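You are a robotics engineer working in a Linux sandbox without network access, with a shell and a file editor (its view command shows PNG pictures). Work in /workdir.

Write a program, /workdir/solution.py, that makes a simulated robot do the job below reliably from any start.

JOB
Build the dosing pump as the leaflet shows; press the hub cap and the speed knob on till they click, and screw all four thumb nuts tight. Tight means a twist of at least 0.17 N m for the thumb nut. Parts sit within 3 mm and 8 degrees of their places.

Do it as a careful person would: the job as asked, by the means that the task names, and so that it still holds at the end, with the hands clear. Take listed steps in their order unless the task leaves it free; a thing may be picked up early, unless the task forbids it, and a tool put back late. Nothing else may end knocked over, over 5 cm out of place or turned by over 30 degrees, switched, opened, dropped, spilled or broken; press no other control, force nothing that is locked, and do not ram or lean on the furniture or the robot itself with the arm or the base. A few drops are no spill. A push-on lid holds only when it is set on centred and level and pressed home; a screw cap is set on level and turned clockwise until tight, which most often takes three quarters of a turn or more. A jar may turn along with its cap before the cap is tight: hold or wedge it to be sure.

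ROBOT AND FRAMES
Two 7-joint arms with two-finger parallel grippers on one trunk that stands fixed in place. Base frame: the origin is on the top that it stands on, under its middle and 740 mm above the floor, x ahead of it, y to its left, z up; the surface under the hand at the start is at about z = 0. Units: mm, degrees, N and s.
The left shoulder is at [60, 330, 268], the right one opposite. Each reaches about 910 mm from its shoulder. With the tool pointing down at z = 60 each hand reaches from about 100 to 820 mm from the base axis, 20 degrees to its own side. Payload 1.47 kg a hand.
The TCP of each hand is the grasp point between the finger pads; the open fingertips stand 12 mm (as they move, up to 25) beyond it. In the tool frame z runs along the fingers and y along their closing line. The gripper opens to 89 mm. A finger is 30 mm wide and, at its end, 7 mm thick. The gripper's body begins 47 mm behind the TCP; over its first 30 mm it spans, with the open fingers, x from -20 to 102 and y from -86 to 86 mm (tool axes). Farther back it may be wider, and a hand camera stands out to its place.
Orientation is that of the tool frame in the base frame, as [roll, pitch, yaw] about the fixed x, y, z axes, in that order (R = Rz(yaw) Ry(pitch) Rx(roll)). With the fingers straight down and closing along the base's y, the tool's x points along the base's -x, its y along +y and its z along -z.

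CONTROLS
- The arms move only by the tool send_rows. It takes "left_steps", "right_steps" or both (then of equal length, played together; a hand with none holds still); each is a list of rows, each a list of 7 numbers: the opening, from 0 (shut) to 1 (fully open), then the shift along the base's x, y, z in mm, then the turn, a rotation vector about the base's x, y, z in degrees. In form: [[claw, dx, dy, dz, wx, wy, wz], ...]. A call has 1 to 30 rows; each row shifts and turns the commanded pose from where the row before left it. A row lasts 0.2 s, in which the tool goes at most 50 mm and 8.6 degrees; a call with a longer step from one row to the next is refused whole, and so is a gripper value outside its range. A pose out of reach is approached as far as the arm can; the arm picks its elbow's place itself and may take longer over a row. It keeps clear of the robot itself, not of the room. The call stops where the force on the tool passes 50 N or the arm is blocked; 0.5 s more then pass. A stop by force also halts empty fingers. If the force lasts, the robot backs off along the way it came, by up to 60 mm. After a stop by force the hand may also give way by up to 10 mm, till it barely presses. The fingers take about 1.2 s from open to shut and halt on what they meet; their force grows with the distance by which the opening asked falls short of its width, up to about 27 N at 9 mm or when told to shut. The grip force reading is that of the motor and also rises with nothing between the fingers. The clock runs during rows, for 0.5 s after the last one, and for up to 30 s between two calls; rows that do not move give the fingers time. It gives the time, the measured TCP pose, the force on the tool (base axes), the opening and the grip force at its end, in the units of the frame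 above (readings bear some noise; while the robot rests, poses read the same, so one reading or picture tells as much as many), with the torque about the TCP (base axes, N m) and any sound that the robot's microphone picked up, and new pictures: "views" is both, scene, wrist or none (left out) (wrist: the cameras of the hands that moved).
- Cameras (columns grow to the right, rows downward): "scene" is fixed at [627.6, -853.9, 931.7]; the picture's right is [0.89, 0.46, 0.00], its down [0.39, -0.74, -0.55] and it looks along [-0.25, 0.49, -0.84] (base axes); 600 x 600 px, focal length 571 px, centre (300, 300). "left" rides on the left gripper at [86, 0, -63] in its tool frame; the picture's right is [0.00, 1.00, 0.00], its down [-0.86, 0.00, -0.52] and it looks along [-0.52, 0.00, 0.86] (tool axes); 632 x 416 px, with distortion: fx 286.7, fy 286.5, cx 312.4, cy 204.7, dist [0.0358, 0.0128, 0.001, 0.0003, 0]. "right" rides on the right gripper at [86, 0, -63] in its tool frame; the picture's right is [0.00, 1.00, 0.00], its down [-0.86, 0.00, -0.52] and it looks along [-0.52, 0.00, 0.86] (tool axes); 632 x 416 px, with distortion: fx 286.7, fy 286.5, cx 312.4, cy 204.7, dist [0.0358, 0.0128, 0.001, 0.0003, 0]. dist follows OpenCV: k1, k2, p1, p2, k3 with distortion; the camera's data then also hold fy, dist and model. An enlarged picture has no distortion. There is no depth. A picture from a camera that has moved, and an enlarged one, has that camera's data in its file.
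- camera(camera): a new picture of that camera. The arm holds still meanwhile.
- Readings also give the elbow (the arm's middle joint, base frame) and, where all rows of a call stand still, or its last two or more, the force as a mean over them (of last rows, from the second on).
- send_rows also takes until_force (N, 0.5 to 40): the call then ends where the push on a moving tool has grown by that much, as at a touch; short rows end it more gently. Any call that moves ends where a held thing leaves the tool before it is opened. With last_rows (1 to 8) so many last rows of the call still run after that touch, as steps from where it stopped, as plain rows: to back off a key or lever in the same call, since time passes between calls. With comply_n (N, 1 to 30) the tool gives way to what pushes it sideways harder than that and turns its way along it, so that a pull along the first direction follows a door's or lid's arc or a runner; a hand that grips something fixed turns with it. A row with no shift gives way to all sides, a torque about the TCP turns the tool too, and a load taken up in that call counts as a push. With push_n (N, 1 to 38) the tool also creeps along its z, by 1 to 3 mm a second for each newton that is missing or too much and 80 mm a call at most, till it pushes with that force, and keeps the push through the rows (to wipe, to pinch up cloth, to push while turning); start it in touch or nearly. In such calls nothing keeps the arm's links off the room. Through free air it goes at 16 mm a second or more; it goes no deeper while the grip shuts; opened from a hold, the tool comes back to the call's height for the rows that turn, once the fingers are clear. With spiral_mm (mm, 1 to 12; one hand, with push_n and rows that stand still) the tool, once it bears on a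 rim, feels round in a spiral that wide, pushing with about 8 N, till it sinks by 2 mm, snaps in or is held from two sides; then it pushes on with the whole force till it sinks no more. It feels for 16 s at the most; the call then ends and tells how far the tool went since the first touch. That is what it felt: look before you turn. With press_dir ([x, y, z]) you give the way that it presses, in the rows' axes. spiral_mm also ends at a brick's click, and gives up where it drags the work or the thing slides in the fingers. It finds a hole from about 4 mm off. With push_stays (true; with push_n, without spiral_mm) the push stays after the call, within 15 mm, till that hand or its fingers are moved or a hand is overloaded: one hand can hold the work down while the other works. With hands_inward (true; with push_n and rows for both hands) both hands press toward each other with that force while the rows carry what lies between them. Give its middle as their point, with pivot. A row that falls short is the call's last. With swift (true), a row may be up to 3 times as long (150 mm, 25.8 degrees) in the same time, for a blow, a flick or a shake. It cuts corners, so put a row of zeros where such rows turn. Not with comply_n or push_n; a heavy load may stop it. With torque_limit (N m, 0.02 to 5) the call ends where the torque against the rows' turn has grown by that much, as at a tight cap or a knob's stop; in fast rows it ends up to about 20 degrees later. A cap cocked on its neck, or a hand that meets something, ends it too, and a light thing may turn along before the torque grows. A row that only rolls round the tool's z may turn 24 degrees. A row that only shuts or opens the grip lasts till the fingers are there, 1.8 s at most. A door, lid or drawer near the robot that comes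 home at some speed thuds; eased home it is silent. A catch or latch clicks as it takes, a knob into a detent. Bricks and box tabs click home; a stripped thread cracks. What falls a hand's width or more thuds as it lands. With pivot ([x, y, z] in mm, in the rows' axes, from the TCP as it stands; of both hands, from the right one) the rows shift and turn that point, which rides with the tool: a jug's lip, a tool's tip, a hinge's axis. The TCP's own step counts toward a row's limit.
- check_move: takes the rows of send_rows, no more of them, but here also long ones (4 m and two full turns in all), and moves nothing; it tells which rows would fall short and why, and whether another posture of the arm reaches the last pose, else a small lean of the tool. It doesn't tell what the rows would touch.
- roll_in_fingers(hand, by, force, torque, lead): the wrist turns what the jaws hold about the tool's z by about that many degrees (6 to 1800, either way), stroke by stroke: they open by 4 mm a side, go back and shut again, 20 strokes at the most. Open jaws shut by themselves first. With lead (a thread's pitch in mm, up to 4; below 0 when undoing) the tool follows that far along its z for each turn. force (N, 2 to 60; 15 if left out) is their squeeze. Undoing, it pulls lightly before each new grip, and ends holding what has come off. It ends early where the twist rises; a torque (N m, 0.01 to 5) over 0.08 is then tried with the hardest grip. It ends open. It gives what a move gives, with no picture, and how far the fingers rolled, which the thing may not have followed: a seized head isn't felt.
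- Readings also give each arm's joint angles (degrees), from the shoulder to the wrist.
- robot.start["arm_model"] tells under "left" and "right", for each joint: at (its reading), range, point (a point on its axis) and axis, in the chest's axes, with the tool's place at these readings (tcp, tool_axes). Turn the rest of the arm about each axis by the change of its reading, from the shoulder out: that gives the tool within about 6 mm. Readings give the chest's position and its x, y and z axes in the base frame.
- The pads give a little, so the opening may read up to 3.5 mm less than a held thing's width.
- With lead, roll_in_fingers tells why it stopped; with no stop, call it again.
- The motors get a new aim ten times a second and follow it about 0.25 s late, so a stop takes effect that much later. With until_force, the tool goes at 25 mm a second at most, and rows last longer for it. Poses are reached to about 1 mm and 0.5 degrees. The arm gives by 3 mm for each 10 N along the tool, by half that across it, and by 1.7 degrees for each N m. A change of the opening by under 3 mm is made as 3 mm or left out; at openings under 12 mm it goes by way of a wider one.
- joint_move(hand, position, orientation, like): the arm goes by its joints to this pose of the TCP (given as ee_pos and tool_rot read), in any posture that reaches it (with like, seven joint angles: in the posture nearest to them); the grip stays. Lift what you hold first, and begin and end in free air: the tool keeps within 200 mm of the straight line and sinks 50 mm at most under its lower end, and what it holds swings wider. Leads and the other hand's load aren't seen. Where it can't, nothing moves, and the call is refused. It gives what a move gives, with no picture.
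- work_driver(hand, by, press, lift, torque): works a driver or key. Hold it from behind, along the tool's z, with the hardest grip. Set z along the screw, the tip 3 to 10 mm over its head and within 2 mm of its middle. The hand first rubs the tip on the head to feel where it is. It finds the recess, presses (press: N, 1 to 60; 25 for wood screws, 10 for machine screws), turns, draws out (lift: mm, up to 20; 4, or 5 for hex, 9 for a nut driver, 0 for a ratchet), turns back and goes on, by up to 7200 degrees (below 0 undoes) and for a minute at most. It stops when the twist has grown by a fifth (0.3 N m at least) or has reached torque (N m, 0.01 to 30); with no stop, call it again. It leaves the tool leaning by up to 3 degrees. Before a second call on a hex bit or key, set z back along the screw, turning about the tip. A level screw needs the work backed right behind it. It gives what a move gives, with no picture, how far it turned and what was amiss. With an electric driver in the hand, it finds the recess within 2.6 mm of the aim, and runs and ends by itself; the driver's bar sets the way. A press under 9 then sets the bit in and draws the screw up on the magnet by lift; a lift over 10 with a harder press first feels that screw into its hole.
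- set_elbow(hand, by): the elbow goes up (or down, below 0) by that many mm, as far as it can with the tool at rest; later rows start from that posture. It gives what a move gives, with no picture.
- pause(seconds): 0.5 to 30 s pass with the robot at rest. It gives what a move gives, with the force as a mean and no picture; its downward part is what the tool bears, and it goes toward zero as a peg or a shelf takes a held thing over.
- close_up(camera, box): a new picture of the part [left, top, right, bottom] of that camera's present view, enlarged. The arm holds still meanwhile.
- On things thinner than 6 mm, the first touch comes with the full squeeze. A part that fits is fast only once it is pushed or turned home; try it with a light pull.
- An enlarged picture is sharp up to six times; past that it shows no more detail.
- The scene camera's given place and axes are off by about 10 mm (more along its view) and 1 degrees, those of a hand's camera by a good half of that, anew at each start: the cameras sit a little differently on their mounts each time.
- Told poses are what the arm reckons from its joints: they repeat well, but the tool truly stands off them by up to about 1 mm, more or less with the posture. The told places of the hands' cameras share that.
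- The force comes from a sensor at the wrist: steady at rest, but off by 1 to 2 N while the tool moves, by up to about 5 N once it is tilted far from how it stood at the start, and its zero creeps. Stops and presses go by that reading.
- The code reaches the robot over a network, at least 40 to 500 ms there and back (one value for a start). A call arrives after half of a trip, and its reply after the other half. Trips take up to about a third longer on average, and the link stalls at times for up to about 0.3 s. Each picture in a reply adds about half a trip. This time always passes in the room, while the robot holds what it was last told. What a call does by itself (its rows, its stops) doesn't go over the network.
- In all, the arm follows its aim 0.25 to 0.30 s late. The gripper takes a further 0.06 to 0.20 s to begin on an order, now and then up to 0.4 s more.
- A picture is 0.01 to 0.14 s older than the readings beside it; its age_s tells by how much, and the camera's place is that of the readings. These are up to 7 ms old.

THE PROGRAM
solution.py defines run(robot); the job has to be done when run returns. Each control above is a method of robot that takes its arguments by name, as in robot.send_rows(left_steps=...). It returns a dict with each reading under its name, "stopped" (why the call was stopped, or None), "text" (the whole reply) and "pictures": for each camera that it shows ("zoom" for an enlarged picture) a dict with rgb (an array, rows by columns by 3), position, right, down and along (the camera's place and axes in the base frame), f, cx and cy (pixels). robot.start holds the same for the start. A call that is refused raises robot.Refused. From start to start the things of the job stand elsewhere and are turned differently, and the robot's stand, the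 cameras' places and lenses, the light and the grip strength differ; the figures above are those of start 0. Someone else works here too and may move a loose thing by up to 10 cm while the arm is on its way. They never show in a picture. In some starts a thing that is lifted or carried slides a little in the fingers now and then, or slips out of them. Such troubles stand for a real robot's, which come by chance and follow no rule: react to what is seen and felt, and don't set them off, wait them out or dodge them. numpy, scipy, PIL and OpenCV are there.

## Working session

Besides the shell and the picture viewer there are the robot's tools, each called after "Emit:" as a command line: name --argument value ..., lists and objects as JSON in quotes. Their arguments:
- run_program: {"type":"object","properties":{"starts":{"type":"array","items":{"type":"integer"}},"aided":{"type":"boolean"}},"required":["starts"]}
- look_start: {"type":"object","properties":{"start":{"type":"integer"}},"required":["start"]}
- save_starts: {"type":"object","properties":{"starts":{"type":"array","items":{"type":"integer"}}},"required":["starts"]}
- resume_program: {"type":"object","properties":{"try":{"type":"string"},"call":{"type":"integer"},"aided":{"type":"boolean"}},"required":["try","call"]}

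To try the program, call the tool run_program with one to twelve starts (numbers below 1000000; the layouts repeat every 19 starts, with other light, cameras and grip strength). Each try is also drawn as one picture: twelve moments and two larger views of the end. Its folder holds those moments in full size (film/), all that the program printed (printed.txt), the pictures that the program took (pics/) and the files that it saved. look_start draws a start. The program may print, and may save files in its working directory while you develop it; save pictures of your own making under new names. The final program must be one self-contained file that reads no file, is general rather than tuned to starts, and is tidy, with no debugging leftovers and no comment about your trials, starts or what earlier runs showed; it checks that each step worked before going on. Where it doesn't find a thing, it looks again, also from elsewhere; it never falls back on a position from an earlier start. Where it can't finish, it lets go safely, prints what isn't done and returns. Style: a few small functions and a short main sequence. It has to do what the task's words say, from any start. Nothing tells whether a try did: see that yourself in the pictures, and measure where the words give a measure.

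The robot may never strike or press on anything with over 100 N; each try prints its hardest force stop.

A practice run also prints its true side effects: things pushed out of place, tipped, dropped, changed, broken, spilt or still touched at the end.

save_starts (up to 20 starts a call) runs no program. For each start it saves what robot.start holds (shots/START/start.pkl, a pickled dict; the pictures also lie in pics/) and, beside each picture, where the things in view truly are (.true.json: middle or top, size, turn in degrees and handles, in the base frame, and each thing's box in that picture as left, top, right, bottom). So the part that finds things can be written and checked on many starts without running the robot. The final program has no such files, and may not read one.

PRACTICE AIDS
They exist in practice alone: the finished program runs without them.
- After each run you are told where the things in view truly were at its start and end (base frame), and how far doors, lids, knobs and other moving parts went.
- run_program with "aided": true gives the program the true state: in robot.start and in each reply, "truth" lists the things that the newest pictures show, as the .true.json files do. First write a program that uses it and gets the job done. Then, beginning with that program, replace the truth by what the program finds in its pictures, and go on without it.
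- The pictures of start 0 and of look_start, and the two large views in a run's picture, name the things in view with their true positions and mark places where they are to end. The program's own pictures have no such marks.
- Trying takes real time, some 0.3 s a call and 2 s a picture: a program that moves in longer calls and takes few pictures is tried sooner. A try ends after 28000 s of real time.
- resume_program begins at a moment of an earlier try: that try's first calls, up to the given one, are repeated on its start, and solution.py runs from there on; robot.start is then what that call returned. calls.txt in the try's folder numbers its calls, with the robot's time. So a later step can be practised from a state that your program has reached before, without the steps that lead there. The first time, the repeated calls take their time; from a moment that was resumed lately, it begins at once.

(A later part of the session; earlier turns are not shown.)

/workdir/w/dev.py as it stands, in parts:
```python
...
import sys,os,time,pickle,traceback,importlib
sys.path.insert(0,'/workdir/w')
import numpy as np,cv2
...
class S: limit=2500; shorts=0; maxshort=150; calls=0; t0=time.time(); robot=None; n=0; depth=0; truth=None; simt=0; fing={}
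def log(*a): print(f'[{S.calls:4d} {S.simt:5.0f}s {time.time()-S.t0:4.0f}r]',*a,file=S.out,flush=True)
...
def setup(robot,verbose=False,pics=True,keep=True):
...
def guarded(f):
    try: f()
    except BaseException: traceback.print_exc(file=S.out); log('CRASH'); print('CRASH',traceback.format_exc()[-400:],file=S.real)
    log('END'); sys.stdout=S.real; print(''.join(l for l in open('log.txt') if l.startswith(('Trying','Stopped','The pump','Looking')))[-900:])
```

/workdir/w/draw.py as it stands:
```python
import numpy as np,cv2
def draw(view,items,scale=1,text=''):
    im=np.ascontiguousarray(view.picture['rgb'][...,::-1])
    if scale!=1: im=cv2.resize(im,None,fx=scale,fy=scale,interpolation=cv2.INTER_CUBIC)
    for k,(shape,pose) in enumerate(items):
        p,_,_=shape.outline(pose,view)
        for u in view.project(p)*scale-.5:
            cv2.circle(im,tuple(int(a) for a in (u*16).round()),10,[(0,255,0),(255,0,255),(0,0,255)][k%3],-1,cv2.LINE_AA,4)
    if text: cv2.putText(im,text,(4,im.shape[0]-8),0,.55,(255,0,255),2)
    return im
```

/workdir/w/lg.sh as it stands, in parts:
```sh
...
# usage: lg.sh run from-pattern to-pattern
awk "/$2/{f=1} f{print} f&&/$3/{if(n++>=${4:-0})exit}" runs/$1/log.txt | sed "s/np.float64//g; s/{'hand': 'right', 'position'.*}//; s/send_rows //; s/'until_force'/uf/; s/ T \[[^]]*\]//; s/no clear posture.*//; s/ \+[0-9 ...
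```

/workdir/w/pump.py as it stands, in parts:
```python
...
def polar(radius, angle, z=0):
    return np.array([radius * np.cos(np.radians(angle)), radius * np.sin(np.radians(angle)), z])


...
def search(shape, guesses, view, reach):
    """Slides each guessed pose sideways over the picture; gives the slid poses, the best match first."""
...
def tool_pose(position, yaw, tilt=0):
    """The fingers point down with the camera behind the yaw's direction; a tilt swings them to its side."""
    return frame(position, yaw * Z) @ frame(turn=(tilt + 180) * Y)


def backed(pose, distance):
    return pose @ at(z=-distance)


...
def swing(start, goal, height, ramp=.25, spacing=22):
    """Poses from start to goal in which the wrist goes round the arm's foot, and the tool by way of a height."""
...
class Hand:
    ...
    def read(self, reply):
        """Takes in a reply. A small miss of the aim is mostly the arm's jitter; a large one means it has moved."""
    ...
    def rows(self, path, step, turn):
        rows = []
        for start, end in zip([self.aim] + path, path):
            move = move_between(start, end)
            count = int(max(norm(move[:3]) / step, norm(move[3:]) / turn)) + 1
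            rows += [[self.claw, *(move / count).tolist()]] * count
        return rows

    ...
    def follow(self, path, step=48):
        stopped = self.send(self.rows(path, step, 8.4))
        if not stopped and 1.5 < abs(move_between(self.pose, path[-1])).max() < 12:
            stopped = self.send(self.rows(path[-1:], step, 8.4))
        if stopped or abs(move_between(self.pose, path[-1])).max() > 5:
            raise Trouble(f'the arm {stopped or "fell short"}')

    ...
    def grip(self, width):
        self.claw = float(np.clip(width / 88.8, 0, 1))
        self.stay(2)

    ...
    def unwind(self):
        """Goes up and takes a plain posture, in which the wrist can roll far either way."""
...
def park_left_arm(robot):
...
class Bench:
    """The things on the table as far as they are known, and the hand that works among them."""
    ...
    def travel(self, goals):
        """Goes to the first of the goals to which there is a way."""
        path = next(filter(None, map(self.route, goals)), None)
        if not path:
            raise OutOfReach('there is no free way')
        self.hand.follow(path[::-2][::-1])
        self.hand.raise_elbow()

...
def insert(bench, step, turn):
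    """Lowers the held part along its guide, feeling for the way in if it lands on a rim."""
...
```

```bash
cd /workdir && grep -B9 -A1 "^Trying" runs/025_start56/log.txt | grep -v "NUT\|joint_move" | sed 's/np.float64//g; s/ T \[[^]]*\]//' | cut -c1-190 | head -60
```

```text
[ 319   501s  499r]   check: (row 18: joint 2, 4 at its end (1 is at the shoulder); short by 21.0 mm and 0.0 degrees; another posture of the arm reaches the last pose)
[ 320   501s  499r]   check: (row 23: joint 2, 4 at its end (1 is at the shoulder); short by 22.0 mm and 1.0 degrees; another posture of the arm reaches the last pose)
[ 321   501s  500r]   check: (row 21: joint 2, 4 at its end (1 is at the shoulder); short by 30.0 mm and 2.0 degrees; another posture of the arm reaches the last pose)
[ 323   501s  501r] direct roller (217.1,-378.8,0.0 y0.5 l0.0) ('pick', '(222.1,-378.7,38.6 roll197 tilt-0.0 wr169)', 'turn', 15)
[ 327   514s  504r]   set_elbow n=0 {'hand': 'right', 'by': 100} [ 222.  -378.5   98.7] w 23.9 F [-0.1 -0.3  0.1] J [ 12. -75. -41. 181. -41.  74.  12.] OOR: row 1
[ 327   514s  504r]   travel -> (222.0,-378.5,98.7 roll197 tilt-0.1 wr170) [ 12. -75. -41. 181. -41.  74.  12.]
[ 328   514s  504r]   fit#94 ROLLER (217.1,-379.0,0.0 y-179.5 l0.0) d=[-0.05 -0.2   0.  ] t=[0.   0.   0.04] share=0.79 len=174
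[ 330   519s  506r]   send_rows n=6 {'until_force': 6} [ 224.3 -379.8   39.3] w 23.9 F [-0.3  0.   0.1] 
[ 330   519s  506r]   feel left 2.5 off goal [ 2.24 -0.89  0.7 ] [ 0.19  0.6  -0.02]
Trying again, since something is in the way of the roller.
--
[ 344   533s  523r]   check: (row 14: joint 2, 4 at its end (1 is at the shoulder); short by 17.0 mm and 1.0 degrees; another posture of the arm reaches the last pose)
[ 345   533s  523r]   check: (row 14: joint 2, 4 at its end (1 is at the shoulder); short by 20.0 mm and 0.0 degrees; another posture of the arm reaches the last pose)
[ 346   533s  524r]   check: (row 18: joint 2, 4 at its end (1 is at the shoulder); short by 15.0 mm and 0.0 degrees; another posture of the arm reaches the last pose)
[ 348   533s  525r] direct roller (217.1,-378.9,0.0 y-0.0 l0.0) ('pick', '(222.1,-378.9,38.6 roll197 tilt-0.0 wr169)', 'turn', 15)
[ 352   547s  527r]   set_elbow n=0 {'hand': 'right', 'by': 100} [ 222.6 -378.9   98.9] w 23.9 F [ 0.1 -0.3 -0.1] J [ 11. -75. -41. 181. -41.  74.  12.] OOR: row 1
[ 352   547s  527r]   travel -> (222.6,-378.9,98.9 roll197 tilt0.0 wr170) [ 11. -75. -41. 181. -41.  74.  12.]
[ 353   547s  528r]   fit#98 ROLLER (217.0,-378.9,0.0 y-180.0 l0.0) d=[-0.11  0.03  0.  ] t=[0.   0.   0.05] share=0.79 len=174
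[ 355   551s  530r]   send_rows n=7 {'until_force': 6} [ 223.  -379.8   49.1] w 23.9 F [ 0.  -0.1  0. ] OOR: row 6 (row 6: joint 2, 4 at its end (1 is at the shoulder); short by 6.0 mm and 0
[ 355   551s  530r]   feel left 10.6 off goal [ 0.99 -0.94 10.5 ] [-0.1   0.1  -0.21]
Trying again, since something is in the way of the roller.
--
[ 439   680s  639r]   send_rows n=8 {'until_force': 8} [ 307.9 -297.2  130.2] w 57.7 F [ 0.2  0.1 -0.3] 
[ 439   680s  639r]   feel left 0.8 off goal [ 0.11  0.36 12.22] [-0.06 -0.22 -0.1 ]
[ 440   683s  644r]   send_rows n=8 {'until_force': 6} [ 308.3 -297.2  117.7] w 57.7 F [-0.2 -0.2  0.7] stopped in row 8 TOUCH
[ 440   683s  644r]   feel left 2.8 off goal [ 0.51  0.36 -0.28] [-0.05 -0.17 -0.08]
[ 443   687s  649r]   fit#116 KEEPER (308.5,-296.7,95.1 y15.0 l0.0) d=[ 0.62 -0.39  0.05] t=[ 0.02 -0.04  0.17] share=0.83 len=336
[ 443   687s  649r] CHECKPOINT 9 call 443
[ 443   687s  649r] === STEP 9 hub cap
[ 443   687s  649r] direct hub cap (33.6,-217.4,13.0 y0.1 l180.0) None
[ 444   687s  659r] righting hub cap (33.6,-217.4,13.0 y0.1 l180.0) ('pick', '(21.6,-210.4,30.4 roll202 tilt-22.0 wr222)', 'w', (22.0), 'tipping', 90, 'cost', (6.5))
Trying again, since there is no free way.
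[ 449   702s  664r] direct hub cap (33.6,-217.4,13.0 y0.1 l180.0) None
[ 450   702s  675r] righting hub cap (33.6,-217.4,13.0 y0.1 l180.0) ('pick', '(21.6,-210.4,30.4 roll202 tilt-22.0 wr222)', 'w', (22.0), 'tipping', 90, 'cost', (6.5))
Trying again, since there is no free way.
[ 454   712s  678r] direct hub cap (33.6,-217.4,13.0 y0.1 l180.0) None
[ 455   712s  692r] righting hub cap (33.6,-217.4,13.0 y0.1 l180.0) ('pick', '(21.6,-210.4,30.4 roll202 tilt-22.0 wr222)', 'w', (22.0), 'tipping', 90, 'cost', (6.5))
Trying again, since there is no free way.
```

```bash
cd /workdir && cat > solution.py <<'E'
import sys; sys.path.insert(0,'/workdir/w')
from dev import *
import re
def run(robot):
    raw=robot; robot=setup(robot)
    def main():
        b=P.Bench(robot); h=b.hand; P.park_left_arm(robot); h.grip(30)
        def tp(r,be,z,roll,tilt=0): return P.tool_pose(P.BASE+P.polar(r,be,z),be+roll,tilt)
        def jm(p,like):
            a=P.Rotation.from_matrix(p[:3,:3]).as_euler('xyz',degrees=True)
            r=robot.joint_move(hand='right',position=p[:3,3].tolist(),orientation=a.tolist(),like=[float(x) for x in like]); h.read(r); h.aim=h.pose
        for be in (-10,85):
            for sign in (1,-1):
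                h.unwind()
                b.travel([tp(330,min(be,40),340,180)])
                try: jm(tp(260,min(be,40),340,180-sign*60),[min(be,40),-15,0,110,sign*160,-80,-sign*100])
                except Exception as e: continue
                for tilt in (0,-15):
                    for r in (70,90,120,160,220):
                        row=[]
                        for d in (-30,0,30,60,90,120):
                            g=tp(r,be,30,180-sign*d,tilt)
                            path=P.swing(h.pose,P.backed(g,60),200)+[g]
                            t=raw.check_move(right_steps=h.rows(path[::-1-len(path)//25][::-1],2000,170))['text']
                            m=re.search(r'\(row (\d+): (.*?); short by ([\d.]+)',t)
                            row.append('ok' if not m else f"{m[2].replace('the arm would meet the ','').replace(' at its end (1 is at the shoulder)','')[:12]}:{float(m[3]):.0f}")
                        log('be',be,'sign',sign,'tilt',tilt,'r',r,row)
                try:
                    h.follow(P.swing(h.aim,tp(140,be,200,180-sign*30),250)); log('J',S.joints)
                    h.follow(P.swing(h.aim,tp(330,10,250,180-sign*30),250)); log('J',S.joints)
                except P.Trouble as t: log(t)
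    guarded(main)
E
```

```text
(no output)
```

Emit:
run_program --starts '[0]'

```text
start 0: the program ran to its end; ended at 170 s after 269 calls; force stops 0; side effects: none; picture: runs/026_start0/film.png
truly, at the start (base frame, mm): pump motor middle [307.0, -331.0, 69.0], turned -59.0 degrees; thrust washer middle [318.0, -79.0, 22.0], turned -48.0 degrees; drive disc middle [221.0, 29.0, 25.0], turned -48.0 degrees; roller pin middle [169.0, -18.0, 22.0], turned -48.0 degrees; roller middle [297.0, 39.0, 10.0], turned -30.0 degrees; roller pin middle [202.0, -55.0, 22.0], turned -48.0 degrees; roller middle [409.0, -272.0, 10.0], turned 71.0 degrees; roller pin middle [235.0, -92.0, 22.0], turned -48.0 degrees; roller middle [417.0, -180.0, 10.0], turned -148.0 degrees; keeper disc middle [271.0, -27.0, 24.0], turned -48.0 degrees; track housing middle [534.0, -311.0, 28.0], turned -115.0 degrees; inlet fitting middle [509.0, -541.0, 15.0], turned -129.0 degrees; outlet fitting middle [733.0, -569.0, 15.0], turned 27.0 degrees; pump cover middle [666.0, -399.0, 30.0], turned -41.0 degrees; speed knob middle [456.0, -390.0, 9.0], turned 128.0 degrees; thumb nut middle [783.0, -539.0, 8.0], turned -49.0 degrees
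truly, at the end (base frame, mm): pump motor middle [307.0, -331.0, 69.0], turned -59.0 degrees; thrust washer middle [318.0, -79.0, 22.0], turned -48.0 degrees; drive disc middle [221.0, 29.0, 25.0], turned -48.0 degrees; roller pin middle [169.0, -18.0, 22.0], turned -48.0 degrees; roller middle [297.0, 39.0, 10.0], turned -30.0 degrees; roller pin middle [202.0, -55.0, 22.0], turned -48.0 degrees; roller middle [409.0, -272.0, 10.0], turned 71.0 degrees; roller pin middle [235.0, -92.0, 22.0], turned -48.0 degrees; roller middle [417.0, -180.0, 10.0], turned -148.0 degrees; keeper disc middle [271.0, -27.0, 24.0], turned -48.0 degrees; track housing middle [534.0, -311.0, 28.0], turned -115.0 degrees; inlet fitting middle [509.0, -541.0, 15.0], turned -129.0 degrees; outlet fitting middle [733.0, -569.0, 15.0], turned 27.0 degrees; pump cover middle [666.0, -399.0, 30.0], turned -41.0 degrees; hub cap middle [145.0, -267.0, 7.0], turned 65.0 degrees; speed knob middle [456.0, -390.0, 9.0], turned 128.0 degrees
```

```bash
cd /workdir && grep -v "travel\|set_elbow" runs/026_start0/log.txt | sed "s/np.float64//g; s/{'hand': 'right', 'position'.*}//; s/ T \[[^]]*\]//; s/^\[[^]]*\]//; s/'//g; s/robot.s body/body/g; s/joint /j/g" | cut -c1-170
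```

```text
   send_rows n=0 {} [ 375.3 -529.9  370.9] w 88.8 F [ 0.  -0.1  0. ] 
   joint_move n=0  [ 380.9 -533.7  340.1] w 30.4 F [-0.2  0.   0. ] J [-44. -19.   9. 118.   3.  82.  -3.] 
   joint_move n=0  [ 315.7 -374.8  339.9] w 30.4 F [ 0.1 -0.2 -0.2] J [  15.  -14.  -20.  112.  175.  -81. -113.] 
 be -10 sign 1 tilt 0 r 70 ["robots body:6", "robots body:3", "robots body:5", "robots body:12", "robots body:7", "robots body:3"]
 be -10 sign 1 tilt 0 r 90 ["robots body:9", "robots body:8", "robots body:8", "robots body:14", "robots body:5", "robots body:16"]
 be -10 sign 1 tilt 0 r 120 ["robots body:57", "robots body:56", "robots body:56", "robots body:4", "robots body:11", "robots body:14"]
 be -10 sign 1 tilt 0 r 160 [ok, ok, ok, ok, ok, ok]
 be -10 sign 1 tilt 0 r 220 [ok, ok, ok, ok, ok, ok]
 be -10 sign 1 tilt -15 r 70 ["robots body:9", "robots body:12", "robots body:14", "robots body:16", "robots body:6", "robots body:21"]
 be -10 sign 1 tilt -15 r 90 ["robots body:9", "robots body:48", "robots body:19", "robots body:10", "robots body:23", "robots body:13"]
 be -10 sign 1 tilt -15 r 120 [ok, ok, ok, "robots body:13", "robots body:22", "robots body:7"]
 be -10 sign 1 tilt -15 r 160 [ok, ok, ok, ok, ok, ok]
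 be -10 sign 1 tilt -15 r 220 [ok, ok, ok, ok, ok, ok]
 J [19.8, -37.0, -16.9, 152.9, 168.5, -63.5, -128.4]
 J [114.6, -8.3, -98.1, 111.6, 171.2, -67.6, -140.0]
   joint_move n=0  [ 433.8 -264.2  339.8] w 30.4 F [-0.1  0.   0. ] J [ -1. -19.   9. 118.   3.  81.  -3.] 
   joint_move n=0  [ 315.7 -375.   339.5] w 30.4 F [0.1 0.  0. ] J [ -36.  -14.   20.  112. -175.  -81.  113.] 
 be -10 sign -1 tilt 0 r 70 ["robots body:17", "robots body:12", "robots body:10", "robots body:7", "robots body:4", "robots body:12"]
 be -10 sign -1 tilt 0 r 90 ["robots body:5", "robots body:17", "robots body:15", "robots body:5", "robots body:13", "robots body:12"]
 be -10 sign -1 tilt 0 r 120 ["robots body:29", "robots body:15", "robots body:7", "robots body:18", "robots body:19", "robots body:18"]
 be -10 sign -1 tilt 0 r 160 ["robots body:12", ok, ok, ok, ok, ok]
 be -10 sign -1 tilt 0 r 220 [ok, ok, ok, ok, ok, ok]
 be -10 sign -1 tilt -15 r 70 ["robots body:9", "robots body:10", "robots body:16", "robots body:10", "robots body:4", "robots body:18"]
 be -10 sign -1 tilt -15 r 90 ["robots body:4", "robots body:52", "robots body:4", "robots body:19", "robots body:9", "robots body:17"]
 be -10 sign -1 tilt -15 r 120 ["robots body:40", ok, ok, "robots body:4", "robots body:21", "robots body:10"]
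 be -10 sign -1 tilt -15 r 160 [ok, ok, ok, ok, "robots body:49", "robots body:38"]
 be -10 sign -1 tilt -15 r 220 [ok, ok, ok, ok, ok, ok]
 J [-39.9, -37.4, 17.1, 153.0, -168.6, -63.7, 128.8]
 J [-94.9, -9.3, 98.0, 111.3, -170.6, -68.1, 139.7]
   joint_move n=0  [ 434.  -263.2  339.8] w 30.4 F [-0.1 -0.1  0.2] J [ -2. -19.  10. 118.   3.  81.  -3.] 
   joint_move n=0  [ 259.3 -163.2  339.4] w 30.4 F [ 0.1 -0.2  0.1] J [  64.  -14.  -19.  112.  176.  -81. -114.] 
 be 85 sign 1 tilt 0 r 70 ["robots body:9", "robots body:7", "robots body:32", "robots body:12", "robots body:21", "robots body:17"]
 be 85 sign 1 tilt 0 r 90 ["robots body:8", "robots body:10", "robots body:30", "robots body:9", "robots body:4", "robots body:19"]
 be 85 sign 1 tilt 0 r 120 [ok, ok, "robots body:6", "robots body:21", "robots body:17", "robots body:44"]
 be 85 sign 1 tilt 0 r 160 [ok, ok, ok, ok, ok, ok]
 be 85 sign 1 tilt 0 r 220 [j1, 7:32, j5, 7:32, j1, 5:29, j1, 5:29, j1, 5:29, j1, 5:30]
 be 85 sign 1 tilt -15 r 70 ["robots body:12", "robots body:17", "robots body:19", "robots body:9", "robots body:8", "robots body:9"]
 be 85 sign 1 tilt -15 r 90 ["robots body:46", "robots body:26", "robots body:39", "robots body:7", "robots body:9", "robots body:25"]
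 be 85 sign 1 tilt -15 r 120 [j1, 7:34, j1:32, j1:9, ok, "robots body:19", "robots body:8"]
 be 85 sign 1 tilt -15 r 160 [j1, 7:8, j1, 5:73, j1:45, ok, ok, ok]
 be 85 sign 1 tilt -15 r 220 [j1, 7:19, j1:16, j1:11, j1:62, ok, ok]
 J [99.3, -35.3, -7.8, 152.7, 174.4, -62.3, -139.4]
 J [113.7, -8.3, -97.0, 111.7, 171.1, -67.5, -140.0]
   joint_move n=0  [ 434.1 -263.1  340.5] w 30.4 F [-0.1  0.   0. ] J [ -2. -20.  10. 118.   3.  81.  -3.] 
   joint_move n=0  [ 259.3 -162.5  340.1] w 30.4 F [ 0.1  0.  -0.1] J [  12.  -14.   22.  112. -175.  -81.  113.] 
 be 85 sign -1 tilt 0 r 70 ["robots body:14", "robots body:8", "robots body:15", "robots body:11", "robots body:11", "robots body:8"]
 be 85 sign -1 tilt 0 r 90 ["robots body:20", "robots body:15", "robots body:20", "robots body:18", "robots body:16", "robots body:8"]
 be 85 sign -1 tilt 0 r 120 ["robots body:10", "robots body:20", "robots body:23", "robots body:31", "robots body:25", "robots body:23"]
 be 85 sign -1 tilt 0 r 160 ["robots body:20", "robots body:15", ok, ok, ok, ok]
 be 85 sign -1 tilt 0 r 220 [ok, ok, ok, ok, ok, ok]
 be 85 sign -1 tilt -15 r 70 ["robots body:3", "robots body:24", "robots body:9", "robots body:6", "robots body:19", "robots body:19"]
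 be 85 sign -1 tilt -15 r 90 ["robots body:22", "robots body:30", "robots body:41", "robots body:9", "robots body:17", "robots body:15"]
 be 85 sign -1 tilt -15 r 120 ["robots body:42", ok, "robots body:37", "robots body:30", "robots body:9", "robots body:11"]
 be 85 sign -1 tilt -15 r 160 [ok, ok, ok, ok, "robots body:26", "robots body:48"]
 be 85 sign -1 tilt -15 r 220 [ok, ok, "robots body:35", "robots body:28", ok, ok]
   send_rows n=19 {} [  88.6 -178.4  224.4] w 30.4 F [ 0.1 -0.1  0.2] OOR: row 17 (row 17: the arm would meet the robots body; short by 7.0 mm and 0.0 degrees)
 the arm fell short
 END
```

```bash
cd /workdir && ls && wc -l src/*.py && cat src/a_geometry.py src/b_vision.py
```

```text
pics
runs
shots
solution.py
src
start0
w
  188 src/a_geometry.py
  178 src/b_vision.py
   91 src/c_models.py
   97 src/d_survey.py
  202 src/e_hand.py
   84 src/f_kinds.py
   75 src/g_bench.py
  169 src/h_find.py
  222 src/i_handle.py
  185 src/j_build.py
 1491 total
"""Builds the dosing pump with the right arm, guided by the camera on its hand.

Each part is a small geometric model that is fitted to the edges in the pictures: where it lies,
how it sits in the fingers, and whether it has reached its seat. Units are mm, degrees and N.
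"""
import itertools
from contextlib import suppress
from dataclasses import dataclass
from functools import lru_cache

import cv2
import numpy as np
from numpy.linalg import inv, norm
from scipy.optimize import least_squares
from scipy.spatial import ConvexHull
from scipy.spatial.transform import Rotation


class Trouble(Exception):
    """A step did not work."""


class Lost(Trouble):
    """A part is nowhere to be seen."""


class OutOfReach(Trouble):
    """The hand has no free way to where it should go."""


# ---------------------------------------------------------------- poses (4 x 4 matrices)

X, Y, Z = np.eye(3)


def frame(position=(0, 0, 0), turn=(0, 0, 0)):
    pose = np.eye(4)
    pose[:3, :3] = Rotation.from_rotvec(np.array(turn, float), degrees=True).as_matrix()
    pose[:3, 3] = position
    return pose


def at(x=0, y=0, z=0, yaw=0):
    return frame((x, y, z), yaw * Z)


def apply(pose, points):
    return np.asarray(points, float) @ pose[:3, :3].T + pose[:3, 3]


def nudged(pose, shift=(0, 0, 0), turn=(0, 0, 0)):
    """The pose shifted, and turned about its own origin, along the base's axes."""
    return frame(pose[:3, 3] + shift, turn) @ frame(-pose[:3, 3]) @ pose


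def turn_between(start, end):
    return Rotation.from_matrix(end[:3, :3] @ start[:3, :3].T).as_rotvec(degrees=True)


def move_between(start, end):
    return np.r_[(end - start)[:3, 3], turn_between(start, end)]


def heading(vector):
    return np.degrees(np.arctan2(vector[1], vector[0]))


def polar(radius, angle, z=0):
    return np.array([radius * np.cos(np.radians(angle)), radius * np.sin(np.radians(angle)), z])


def wrap(angle, period=360):
    return (angle + period / 2) % period - period / 2


def lean(pose):
    return np.degrees(np.arccos(np.clip(pose[2, 2], -1, 1)))


def unit(vectors):
    return vectors / (norm(vectors, axis=-1, keepdims=True) + 1e-12)


# ---------------------------------------------------------------- shapes

def circle(radius, z=0, x=0, y=0):
    count = 24 if radius < 6 else 40
    return np.array([polar(radius, angle, z) + (x, y, 0) for angle in np.arange(count) * 360 / count])


def lathe(*profile, x=0, y=0):
    return np.vstack([circle(radius, z, x, y) for radius, z in profile])


def rectangle(xs, ys, z):
    return np.array([(xs[i], ys[j], z) for i, j in ((0, 0), (1, 0), (1, 1), (0, 1))], float)


def box(xs, ys, zs):
    return np.vstack([rectangle(xs, ys, z) for z in zs])


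def rounded_square(half, radius, z):
    return np.array([polar((half - radius) * 2 ** .5, corner, z) + polar(radius, corner + step)
                     for corner in (45, 135, 225, 315) for step in (-45, -27, -9, 9, 27, 45)])


def triangle(side, tip, z):
    """A triangle with cut corners, from the distances of its sides and tips; one tip is at +x."""
    half = (2 * side - tip) / 3 ** .5
    return np.vstack([apply(at(yaw=yaw), [(tip, -half, z), (tip, half, z)]) for yaw in (0, 120, 240)])


def ball(points):
    middle = (points.min(0) + points.max(0)) / 2
    return middle, norm(points - middle, axis=1).max()


def surface_points(hull, spacing):
    """Points spread over a convex hull."""
    points = []
    for corners in hull.points[hull.simplices]:
        count = int(np.ceil(norm(corners - np.roll(corners, 1, 0), axis=1).max() / spacing))
        shares = [(i, j, count - i - j) for i in range(count + 1) for j in range(count + 1 - i)]
        points.append(np.array(shares) @ corners / count)
    points = np.vstack([hull.points] + points)
    return points[np.unique((points / spacing * 1.5).round(), axis=0, return_index=True)[1]]


class Shape:
    """Convex solids, and closed rims that lie on their top or bottom faces."""

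    def __init__(self, solids, top_rims=(), bottom_rims=(), spacing=1.0):
        self.corners = np.vstack(solids)
        self.middle, self.radius = ball(self.corners)
        self.balls = [ball(solid) for solid in solids]
        self.planes, self.skins, edges = [], [], []
        for solid in solids:
            hull = ConvexHull(solid)
            self.planes.append(np.unique(hull.equations.round(5), axis=0))
            self.skins.append(surface_points(hull, max(4, 2 * spacing)))
            normals = hull.equations[:, :3]
            for face, (corners, neighbours) in enumerate(zip(hull.simplices, hull.neighbors)):
                for k, other in enumerate(neighbours):
                    bend = normals[face] @ normals[other]
                    if face < other and bend < .9999:
                        ends = solid[np.delete(corners, k)]
                        edges.append((*ends, normals[face], normals[other], bend < .9))
        for rims, normal in ((top_rims, Z), (bottom_rims, -Z)):
            edges += [(a, b, normal, normal, True) for rim in rims for a, b in zip(rim, np.roll(rim, 1, 0))]
        pieces = []
        for a, b, *faces in edges:
            count = int(np.ceil(norm(b - a) / spacing))
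            pieces += [(a + (b - a) * (k + .5) / count, (b - a) / count, *faces) for k in range(count)]
        self.points, self.spans, self.left, self.right, self.sharp = map(np.array, zip(*pieces))

    def hides(self, pose, points, eye):
        """Tells for each point whether the shape stands between it and the eye."""
        points, eye = apply(inv(pose), points), apply(inv(pose), eye)
        hidden, rays = np.zeros(len(points), bool), unit(points - eye)
        for planes, (middle, radius) in zip(self.planes, self.balls):
            near = norm(np.cross(middle - eye, rays), axis=1) < radius
            start = points[near] @ planes[:, :3].T + planes[:, 3] + .25
            rate = planes[:, :3] @ eye + planes[:, 3] + .25 - start + 1e-9
            crossing = -start / rate
            hidden[near] |= np.where(rate < 0, crossing, 0).max(1) < np.where(rate > 0, crossing, 1).min(1)
        return hidden

    def outline(self, pose, view):
        """The edge pieces that the view shows: their points, directions and lengths."""
        sight = apply(inv(pose), view.eye) - self.points
        left, right = (self.left * sight).sum(1) > 0, (self.right * sight).sum(1) > 0
        drawn = (left != right) | (self.sharp & left)
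        points, spans = apply(pose, self.points[drawn]), self.spans[drawn] @ pose[:3, :3].T
        keep = view.shows(points)
        if len(self.planes) > 1:
            keep &= ~self.hides(pose, points, view.eye)
        points, spans = points[keep], spans[keep]
        return points, unit(spans), norm(np.cross(spans, unit(points - view.eye)), axis=1)

    def foot(self, pose):
        return apply(pose, self.corners)[:, 2].min()

    def rested(self, attitude, place):
        """The pose with this attitude in which the shape's middle stands over the place, its foot on it."""
        pose = nudged(attitude, place - apply(attitude, self.middle))
        return nudged(pose, (place[2] - self.foot(pose)) * Z)


# ---------------------------------------------------------------- seeing

def told_pose(picture):
    pose = frame(picture['position'])
    axes = np.column_stack([picture['right'], picture['down'], picture['along']])
    pose[:3, :3] = Rotation.from_matrix(axes).as_matrix()
    return pose


class View:
    """A picture from a camera at a pose. Screens are the (shape, pose) pairs that hide things in it."""

    def __init__(self, picture, pose, screens=()):
        self.picture, self.pose, self.screens, self.blurred = picture, pose, list(screens), {}
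        self.eye = pose[:3, 3]
        self.size = np.array(picture['rgb'].shape[1::-1])
        self.focal, self.centre = picture['f'], np.array([picture['cx'], picture['cy']])

    def remounted(self, mount):
        return View(self.picture, told_pose(self.picture) @ mount, self.screens)

    def stretch(self, flat):
        k1, k2 = self.picture.get('dist', (0, 0))[:2]
        square = np.minimum((flat ** 2).sum(-1, keepdims=True), 3)
        return 1 + k1 * square + k2 * square ** 2

    def project(self, points):
        local = apply(inv(self.pose), points)
        flat = local[..., :2] / np.maximum(local[..., 2:], 1e-3)
        return flat * self.stretch(flat) * self.focal + self.centre

    def rays(self, pixels):
        flat = bent = (np.asarray(pixels, float) - self.centre) / self.focal
        for _ in range(6):
            flat = bent / self.stretch(flat)
        return unit(flat @ self.pose[:3, :2].T + self.pose[:3, 2])

    def drop(self, rays, z):
        """Where rays from the eye meet the level z."""
        return self.eye + rays * (z - self.eye[2]) / np.minimum(rays[..., 2:], -1e-3)

    def pixel(self, point):
        """The size of a pixel at that point."""
        return max((point - self.eye) @ self.pose[:3, 2], 1) / self.focal

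    def inside(self, points):
        pixels = self.project(points)
        return ((pixels > 3) & (pixels < self.size - 3)).all(-1)

    def shows(self, points):
        seen = self.inside(points)
        for shape, pose in self.screens:
            seen[seen] = ~shape.hides(pose, points[seen], self.eye)
        return seen

    def uncovered(self, things, margin):
        """A mask of the picture without what these (shape, pose) pairs cover, grown by a margin in pixels."""
        mask = np.ones(self.size[::-1], np.uint8)
        for shape, pose in things:
            for skin in shape.skins:
                points = apply(pose, skin)
                local = apply(inv(self.pose), points)
                points = points[norm(local[:, :2], axis=1) < 4 * local[:, 2]]
                if len(points) > 2:
                    cv2.fillConvexPoly(mask, cv2.convexHull(self.project(points).astype(np.int32)), 0)
        return cv2.erode(mask, np.ones((2 * margin + 1,) * 2, np.uint8), borderValue=0)

    def sample(self, grid, step):
        """The colours at a two-dimensional grid of points, smoothed to suit their spacing."""
        blur = round(max(.7, .6 * step / self.pixel(grid.reshape(-1, 3).mean(0))) * 3) / 3
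        if blur not in self.blurred:
            self.blurred[blur] = cv2.GaussianBlur(self.picture['rgb'].astype(np.float32), (0, 0), blur)
        pixels = (self.project(grid) - .5).astype(np.float32)
        return cv2.remap(self.blurred[blur], pixels, None, cv2.INTER_LINEAR, borderMode=cv2.BORDER_REPLICATE)


def level_grid(centre, half, step):
    """Points on the level of the centre; x runs along the rows, y down the columns."""
    count = int(half / step)
    y, x = np.mgrid[-count:count + 1, -count:count + 1] * step
    return np.dstack([x, y, 0 * x]) + centre


def edge_field(colours):
    """For each pixel the edge's doubled direction, with a length that levels off at 1."""
    dx, dy = (cv2.Sobel(colours, cv2.CV_32F, *order, scale=1 / 8) for order in ((1, 0), (0, 1)))
    size = np.sqrt((dx * dx + dy * dy).sum(2, keepdims=True))
    return np.dstack([(dy * dy - dx * dx).sum(2), -2 * (dx * dy).sum(2)]) / (size * (size + 8) + 1e-6)


def correlate(edges, cells, directions, lengths, count):
    """Slides an outline, given in cells from its middle, over an edge field; gives the best score and shift."""
    angles = 2 * np.arctan2(directions[:, 1], directions[:, 0])
    cells = np.clip(cells.round().astype(int) + count, 0, 2 * count)
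    template = np.zeros((2 * count + 1, 2 * count + 1, 2), np.float32)
    np.add.at(template, (cells[:, 1], cells[:, 0]), np.c_[np.cos(angles), np.sin(angles)] * lengths[:, None])
    scores = cv2.matchTemplate(edges, template, cv2.TM_CCORR) / np.sqrt(lengths.sum() + 1)
    _, score, _, cell = cv2.minMaxLoc(scores)
    return score, np.append(np.array(cell) - len(scores) // 2, 0)


def search(shape, guesses, view, reach):
    """Slides each guessed pose sideways over the picture; gives the slid poses, the best match first."""
    centre = apply(guesses[0], shape.middle)
    step = max(view.pixel(centre), (min(shape.radius, 30) + reach) / 130)
    half = 1.4 * shape.radius
    edges = edge_field(view.sample(level_grid(centre, half + reach, step), step))
    matches = []
    for guess in guesses:
        points, directions, lengths = shape.outline(guess, view)
        flat, ahead = (view.drop(p - view.eye, centre[2]) - centre for p in (points, points + directions))
        score, shift = correlate(edges, flat[:, :2] / step, ahead - flat, lengths, int(half / step))
        matches.append((score, nudged(guess, shift * step)))
    return [pose for _, pose in sorted(matches, key=lambda match: -match[0])]


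def edges_across(view, points, normals, reach):
    """The offsets and strengths of the picture's edges along a short line through each point."""
    step = max(view.pixel(points.mean(0)), reach / 10)
    count = int(np.ceil(reach / step)) + 3
    offsets = np.arange(-count, count + 1) * step
    colours = view.sample(points[:, None] + offsets[:, None] * normals[:, None], step)
    slope = norm(colours[:, 2:] - colours[:, :-2], axis=2) / 2
    before, here, after = slope[:, :-2], slope[:, 1:-1], slope[:, 2:]
    peak = (here >= before) & (here > after)
    fine = np.where(peak, (after - before) / (2 * (2 * here - before - after) + 1e-6), 0)
    return offsets[2:-2] + fine * step, peak * here ** 2 / (here ** 2 + 16), step


@dataclass
class Fit:
    pose: np.ndarray
    share: float  # how much of the expected outline was found
    length: float  # how long that outline is

    @property
    def merit(self):
        return self.share * self.length ** .25


def refine(shape, pose, views, leeway, reach=1.5):
    """Fits the pose to the edges. Leeway holds the likely shifts and turns as rows of six numbers."""
    leeway = np.diag(leeway) if np.ndim(leeway) == 1 else np.array(leeway)
    total, share, length = np.zeros(len(leeway)), 0, 0
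    for span in (reach, reach / 2, .5, .3):
        middle, found = apply(pose, shape.middle), []
        for view in views:
            points, directions, lengths = shape.outline(pose, view)
            if len(points) > 5:
                normals = unit(np.cross(directions, points - view.eye))
                rates = np.c_[normals, np.radians(np.cross(points - middle, normals))] @ leeway.T
                found.append((rates, lengths, *edges_across(view, points, normals, 2 * span)))
        if not found:
            return Fit(pose, 0, 0)
        change, length = np.zeros(len(leeway)), sum(entry[1].sum() for entry in found)
        for _ in range(6):
            matrix, pull, share = np.eye(len(leeway)), -total, 0
            for rates, lengths, offsets, strengths, step in found:
                width = max(span / 2, .7 * step)
                near = strengths * np.exp(-.5 * ((offsets - (rates @ change)[:, None]) / width) ** 2)
                aim = (near * offsets).sum(1) / (near.sum(1) + 1e-9)
                weights = near.max(1) * lengths
                share += weights.sum() / length
                matrix = matrix + rates.T @ (rates * weights[:, None]) / width ** 2 / 8
                pull = pull + rates.T @ (aim * weights) / width ** 2 / 8
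            change = np.linalg.solve(matrix, pull)
        total += change
        move = change @ leeway
        pose = frame(middle + move[:3], move[3:]) @ frame(-middle) @ pose
    return Fit(pose, share, length)


def locate(shape, guesses, view, reach, leeway, tries=6):
    """The best fit that any of the guessed poses leads to."""
    fits = [refine(shape, pose, [view], leeway) for pose in search(shape, guesses, view, reach)[:tries]]
    return max(fits, key=lambda fit: fit.merit)
```

```bash
cd /workdir && cat src/c_models.py src/d_survey.py
```

```text
# ---------------------------------------------------------------- the pump; a part's origin is at its foot

DECK, SHAFT_TOP, STUD_TOP, DIAL_TOP = 62, 112, 138, 76  # heights on the motor, whose origin is under the shaft
DIAL_X, SLOT_X, BOARD = 94, 17.85, 12
PITCH, TIGHT = 1, .24  # of a thumb nut: mm a turn, and N m with a margin over the 0.17 asked for
STUDS = [(40, 40), (-40, 40), (-40, -40), (40, -40)]
PIN_PLACES = [tuple(polar(21, angle)[:2]) for angle in (90, 210, 330)]


def stud(x=0, y=0):
    return lathe((3, 120), (3, STUD_TOP - 1), (2, STUD_TOP), x=x, y=y)


def disc(height, bore, through):
    top, foot = ([triangle(4.6, 7.05, z)] + [circle(bore, z, x, y) for x, y in PIN_PLACES] for z in (height, 0))
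    return Shape([lathe((28.9, 0), (28.9, height))], top, foot if through else foot[:1])


def plate(height):
    return np.vstack([rounded_square(49.9, 6, z) for z in (0, height)])


def stud_holes(z):
    return [circle(3.65, z, x, y) for x, y in STUDS]


def slot_rim(x):
    half = [(4.85, -50), (4.85, -46.1), (7.85, -46.1), (7.85, -39.6), (4.85, -39.6), (4.85, -31)]
    return np.array([(x + dx, y, 56) for dx, y in half + [(-dx, y) for dx, y in half[::-1]]])


def barb(*profile):
    return apply(frame((0, 0, 12.2), 90 * X), lathe(*profile))


TICKS = [apply(at(DIAL_X, 0, DECK, angle), rectangle((17.85, 22.15), (-.5, .5), 0)) for angle in range(-30, 211, 30)]
MARKS = [rectangle((x - 8.1, x + 8.1), (-58.6, -51.4), DECK) for x in (-18, 18)]
DIAL_SHAFT = lathe((3, DECK), (3, DIAL_TOP - 1), (2, DIAL_TOP), x=DIAL_X)
DRIVE_SHAFT = np.vstack([triangle(4, 6.7, DECK), triangle(4, 6.7, SHAFT_TOP - .4), triangle(3.65, 6.5, SHAFT_TOP)])
MOTOR = Shape([box((-63.5, 123.5), (-61, 61), (0, DECK)), DRIVE_SHAFT, DIAL_SHAFT]
              + [lathe((3, DECK), (3, STUD_TOP), x=x, y=y) for x, y in STUDS], TICKS + MARKS, spacing=2)
LANDMARKS = Shape([stud(x, y) for x, y in STUDS] + [DIAL_SHAFT], TICKS + MARKS)
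DIAL = Shape([DIAL_SHAFT], TICKS)
SHAFT = Shape([DRIVE_SHAFT])
STUD = Shape([stud()])
WASHER = Shape([lathe((14.45, 0), (15.05, .6), (15.05, 3.4), (14.45, 4))], [circle(7.75, 4)], [circle(7.75, 0)])
DRIVE, KEEPER = disc(9, 4.45, False), disc(7, 4.75, True)
PIN = Shape([lathe((2.8, 0), (4, 1.2), (4, 34.8), (2.8, 36))])
ROLLER = Shape([lathe((8.4, 0), (9, .6), (9, 19.4), (8.4, 20))], [circle(5, 20)], [circle(5, 0)])
CAP = Shape([lathe((10.5, 0), (11, .5), (11, 12), (10, 13))], [], [circle(7.3, 0)])
HOUSING = Shape([plate(56)], [circle(33.5, 56), slot_rim(-SLOT_X), slot_rim(SLOT_X)] + stud_holes(56),
                [circle(33.5, 0)] + stud_holes(0), spacing=2)
FITTING = Shape([box((-8.8, 8.8), (-5.6, 5.6), (.3, 28.9)), box((-4, 4), (5.6, 11.7), (0, 29)),
                 box((-6.8, 6.8), (11.7, 16.4), (.3, 28.9)), barb((3.3, 5.6), (3.3, 10.8)),
                 barb((4.3, 10.8), (3.3, 15.7)), barb((4.3, 15.7), (2.9, 21.8))])
COVER = Shape([plate(5), lathe((11, 5), (11, 18.8), (9.7, 20))], stud_holes(5), spacing=2)
NUT = Shape([lathe((12.5, 5.5), (12.5, 15.25), (11.9, 16)), lathe((6, 0), (6, 5.5))], [circle(4, 16)], [circle(4, 0)])
KNOB = Shape([lathe((14, 0), (14, 16.5), (12.5, 18))], [], [circle(3.6, 0)])
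TRAY = Shape([box((-115, 115), (-105, 105), (0, BOARD))], spacing=4)
MAT = Shape([box((-90, 90), (-120, 120), (0, BOARD))], spacing=4)
LEAFLET = Shape([np.vstack([rectangle((-212, 212), (0, 160), 0), rectangle((-212, 212), (150, 160), 260)])], spacing=8)


# ---------------------------------------------------------------- the robot and its room

BASE = np.array([60., -330., 0.])  # the right arm's foot
TABLE = at(yaw=-45)  # x runs along the table's front edge, y toward the wall
TRUNK = Shape([lathe((52, 0), (52, 95)), box((-120, 73), (-30, 30), (90, 112)), lathe((25, 100), (25, 700))], spacing=6)
ARM_FOOT = Shape([lathe((65, 0), (65, 12)), lathe((48, 12), (48, 170)), box((-100, 0), (-30, 30), (0, 80))], spacing=6)
WALL = Shape([box((0, 1100), (520, 540), (0, 700))], spacing=20)


def on_table(points):
    along, back, _ = np.moveaxis(apply(inv(TABLE), points), -1, 0)
    return (abs(along - 520) < 540) & (abs(back - 95) < 335) & (norm((points - BASE)[..., :2], axis=-1) < 860)


def finger_reach(width):
    """How far the fingertips stand beyond the TCP at this opening."""
    return np.sqrt(55 ** 2 - (width / 2 - 9) ** 2) - 29.9


@lru_cache
def fingers(width):
    """The fingers and their links in the tool's frame, a little oversize."""
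    tip, inner = finger_reach(width) + 1.5, width / 2 - .7
    one = [np.vstack([rectangle((-17, 17), (inner, inner + thick), tip - back) for back, thick in ((0, 9), (46, 20))]),
           np.vstack([rectangle((-20, 20), (inner, inner + thick), tip - back) for back, thick in ((38, 40), (90, 60))])]
    return Shape(one + [solid * (1, -1, 1) for solid in one], spacing=8)


# ---------------------------------------------------------------- finding things in the overview pictures

OVERVIEW_MIDDLE, OVERVIEW_HALF = np.array([350., -335., 0.]), 620


def raised_points(views):
    """Printed features that two views share and that lie above the table."""
    sift, features, points = cv2.SIFT_create(1200, contrastThreshold=.025), [], []
    for view in views:
        grey = cv2.cvtColor(view.picture['rgb'], cv2.COLOR_RGB2GRAY)
        keys, looks = sift.detectAndCompute(grey, view.uncovered(view.screens, 6))
        if keys:
            features.append((view.eye, view.rays([key.pt for key in keys]), unit(looks)))
    for (eye, rays, looks), (other_eye, other_rays, other_looks) in itertools.combinations(features, 2):
        baseline = other_eye - eye
        likeness = looks @ other_looks.T * (abs(unit(np.cross(rays, baseline)) @ other_rays.T) < .015)
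        partners = likeness.argmax(1)
        normals = np.cross(rays, other_rays[partners])
        depths = (np.cross(baseline, other_rays[partners]) * normals).sum(1) / ((normals ** 2).sum(1) + 1e-9)
        sure = (likeness.max(1) > .85) & (likeness.argmax(0)[partners] == np.arange(len(rays))) & (depths > 120)
        points += [point for point in (eye + rays * depths[:, None])[sure] if 15 < point[2] < 265]
    points = np.reshape(points, (-1, 3))
    return points[np.unique((points / (20, 20, 200)).round(), axis=0, return_index=True)[1]]


def find_leaflet(views):
    """The leaflet's pose: the leaning plane that holds the most raised features."""
    points, planes = raised_points(views), []
    for yaw in range(-90, 1):
        along, back, up = apply(at(yaw=-yaw), points).T
        feet = back - up * np.tan(np.radians(30))
        planes += [(along[abs(feet - foot) < 4], yaw, foot) for foot in feet]
    along, yaw, foot = max(planes, key=lambda plane: len(plane[0]), default=((), 0, 0))
    if len(along) < 10:
        raise Trouble('the leaflet was not found')
    guesses = [at(yaw=yaw) @ at(np.median(along) + shift, foot) for shift in range(-140, 141, 10)]
    return max((refine(LEAFLET, guess, views, [6, 3, 0, 0, 0, 1], 5) for guess in guesses),
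               key=lambda fit: fit.share * fit.length).pose


def mosaic(views, known, z, step, measure):
    """A measure of the colours in all views, laid onto the level z, without what the known things cover."""
    grid = level_grid(OVERVIEW_MIDDLE + z * Z, OVERVIEW_HALF, step)
    total, weights = 0, 1e-4
    for view in views:
        pixels = view.project(grid).astype(np.float32)
        free = cv2.remap(view.uncovered(view.screens + known, 3), pixels, None, cv2.INTER_NEAREST)
        weight = (free * unit(view.eye - grid)[..., 2] ** 12)[..., None]
        total, weights = total + weight * np.atleast_3d(measure(view.sample(grid, step))), weights + weight
    return (total / weights * on_table(grid)[..., None]).astype(np.float32), grid


def find_large(shape, z, foot, views, known, period=360):
    """The likeliest pose of a large thing, by the edges of its face at the height z over its foot."""
    step = shape.radius / 40
    edges, _ = mosaic(views, known, foot + z, step, edge_field)
    face = shape.sharp & (abs(shape.points[:, 2] - z) < .1)
    matches = []
    for yaw in np.arange(0, period, 3):
        pose = at(yaw=yaw) @ frame(-shape.middle * (1, 1, 0))
        spans = apply(at(yaw=yaw), shape.spans[face])
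        score, shift = correlate(edges, apply(pose, shape.points[face])[:, :2] / step, spans, norm(spans, axis=1), 40)
        matches.append((score, nudged(pose, OVERVIEW_MIDDLE + shift * step + foot * Z)))
    return refine(shape, max(matches, key=lambda match: match[0])[1], views, [4, 4, 0, 0, 0, 3], 4).pose


def peaks(score, grid, least, count):
    """The grid's points with the highest scores, at least 22 mm apart."""
    spots = []
    while score.max() > least and len(spots) < count:
        spots.append(grid.reshape(-1, 3)[score.argmax()])
        score = score * (norm(grid - spots[-1], axis=2) > 22)
    return spots


def painted(colours, paint):
    """1 where white-balanced colours have this paint: a range of hues, or None for something small and dark."""
    hue, saturation, value = cv2.split(cv2.cvtColor(colours.astype(np.float32), cv2.COLOR_RGB2HSV))
    if paint is None:
        surround = cv2.morphologyEx(value, cv2.MORPH_CLOSE, np.ones((31, 31)))
        return ((value < .5 * surround) & (saturation < .35)).astype(np.float32)
    return ((abs(wrap(hue - np.mean(paint))) < np.ptp(paint) / 2) & (saturation > .33) & (value > 25)).astype(np.float32)


def painted_spots(views, known, z, paint, balance):
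    share, grid = mosaic(views, known, z, 2, lambda colours: painted(colours * balance, paint))
    return peaks(cv2.GaussianBlur(share, (0, 0), 3), grid, .15, 12)


def outlined_spots(views, known, z):
    """Places with closed outlines that belong to nothing known, the clearest first."""
    edges, grid = mosaic(views, known, z, 1.3, edge_field)
    edges *= np.maximum(1 - .3 / (norm(edges, axis=2, keepdims=True) + 1e-6), 0)
    all_edges, straight = (cv2.GaussianBlur(part, (0, 0), 6) for part in (norm(edges, axis=2), edges))
    return peaks(all_edges - norm(straight, axis=2), grid, .005, 20)
```

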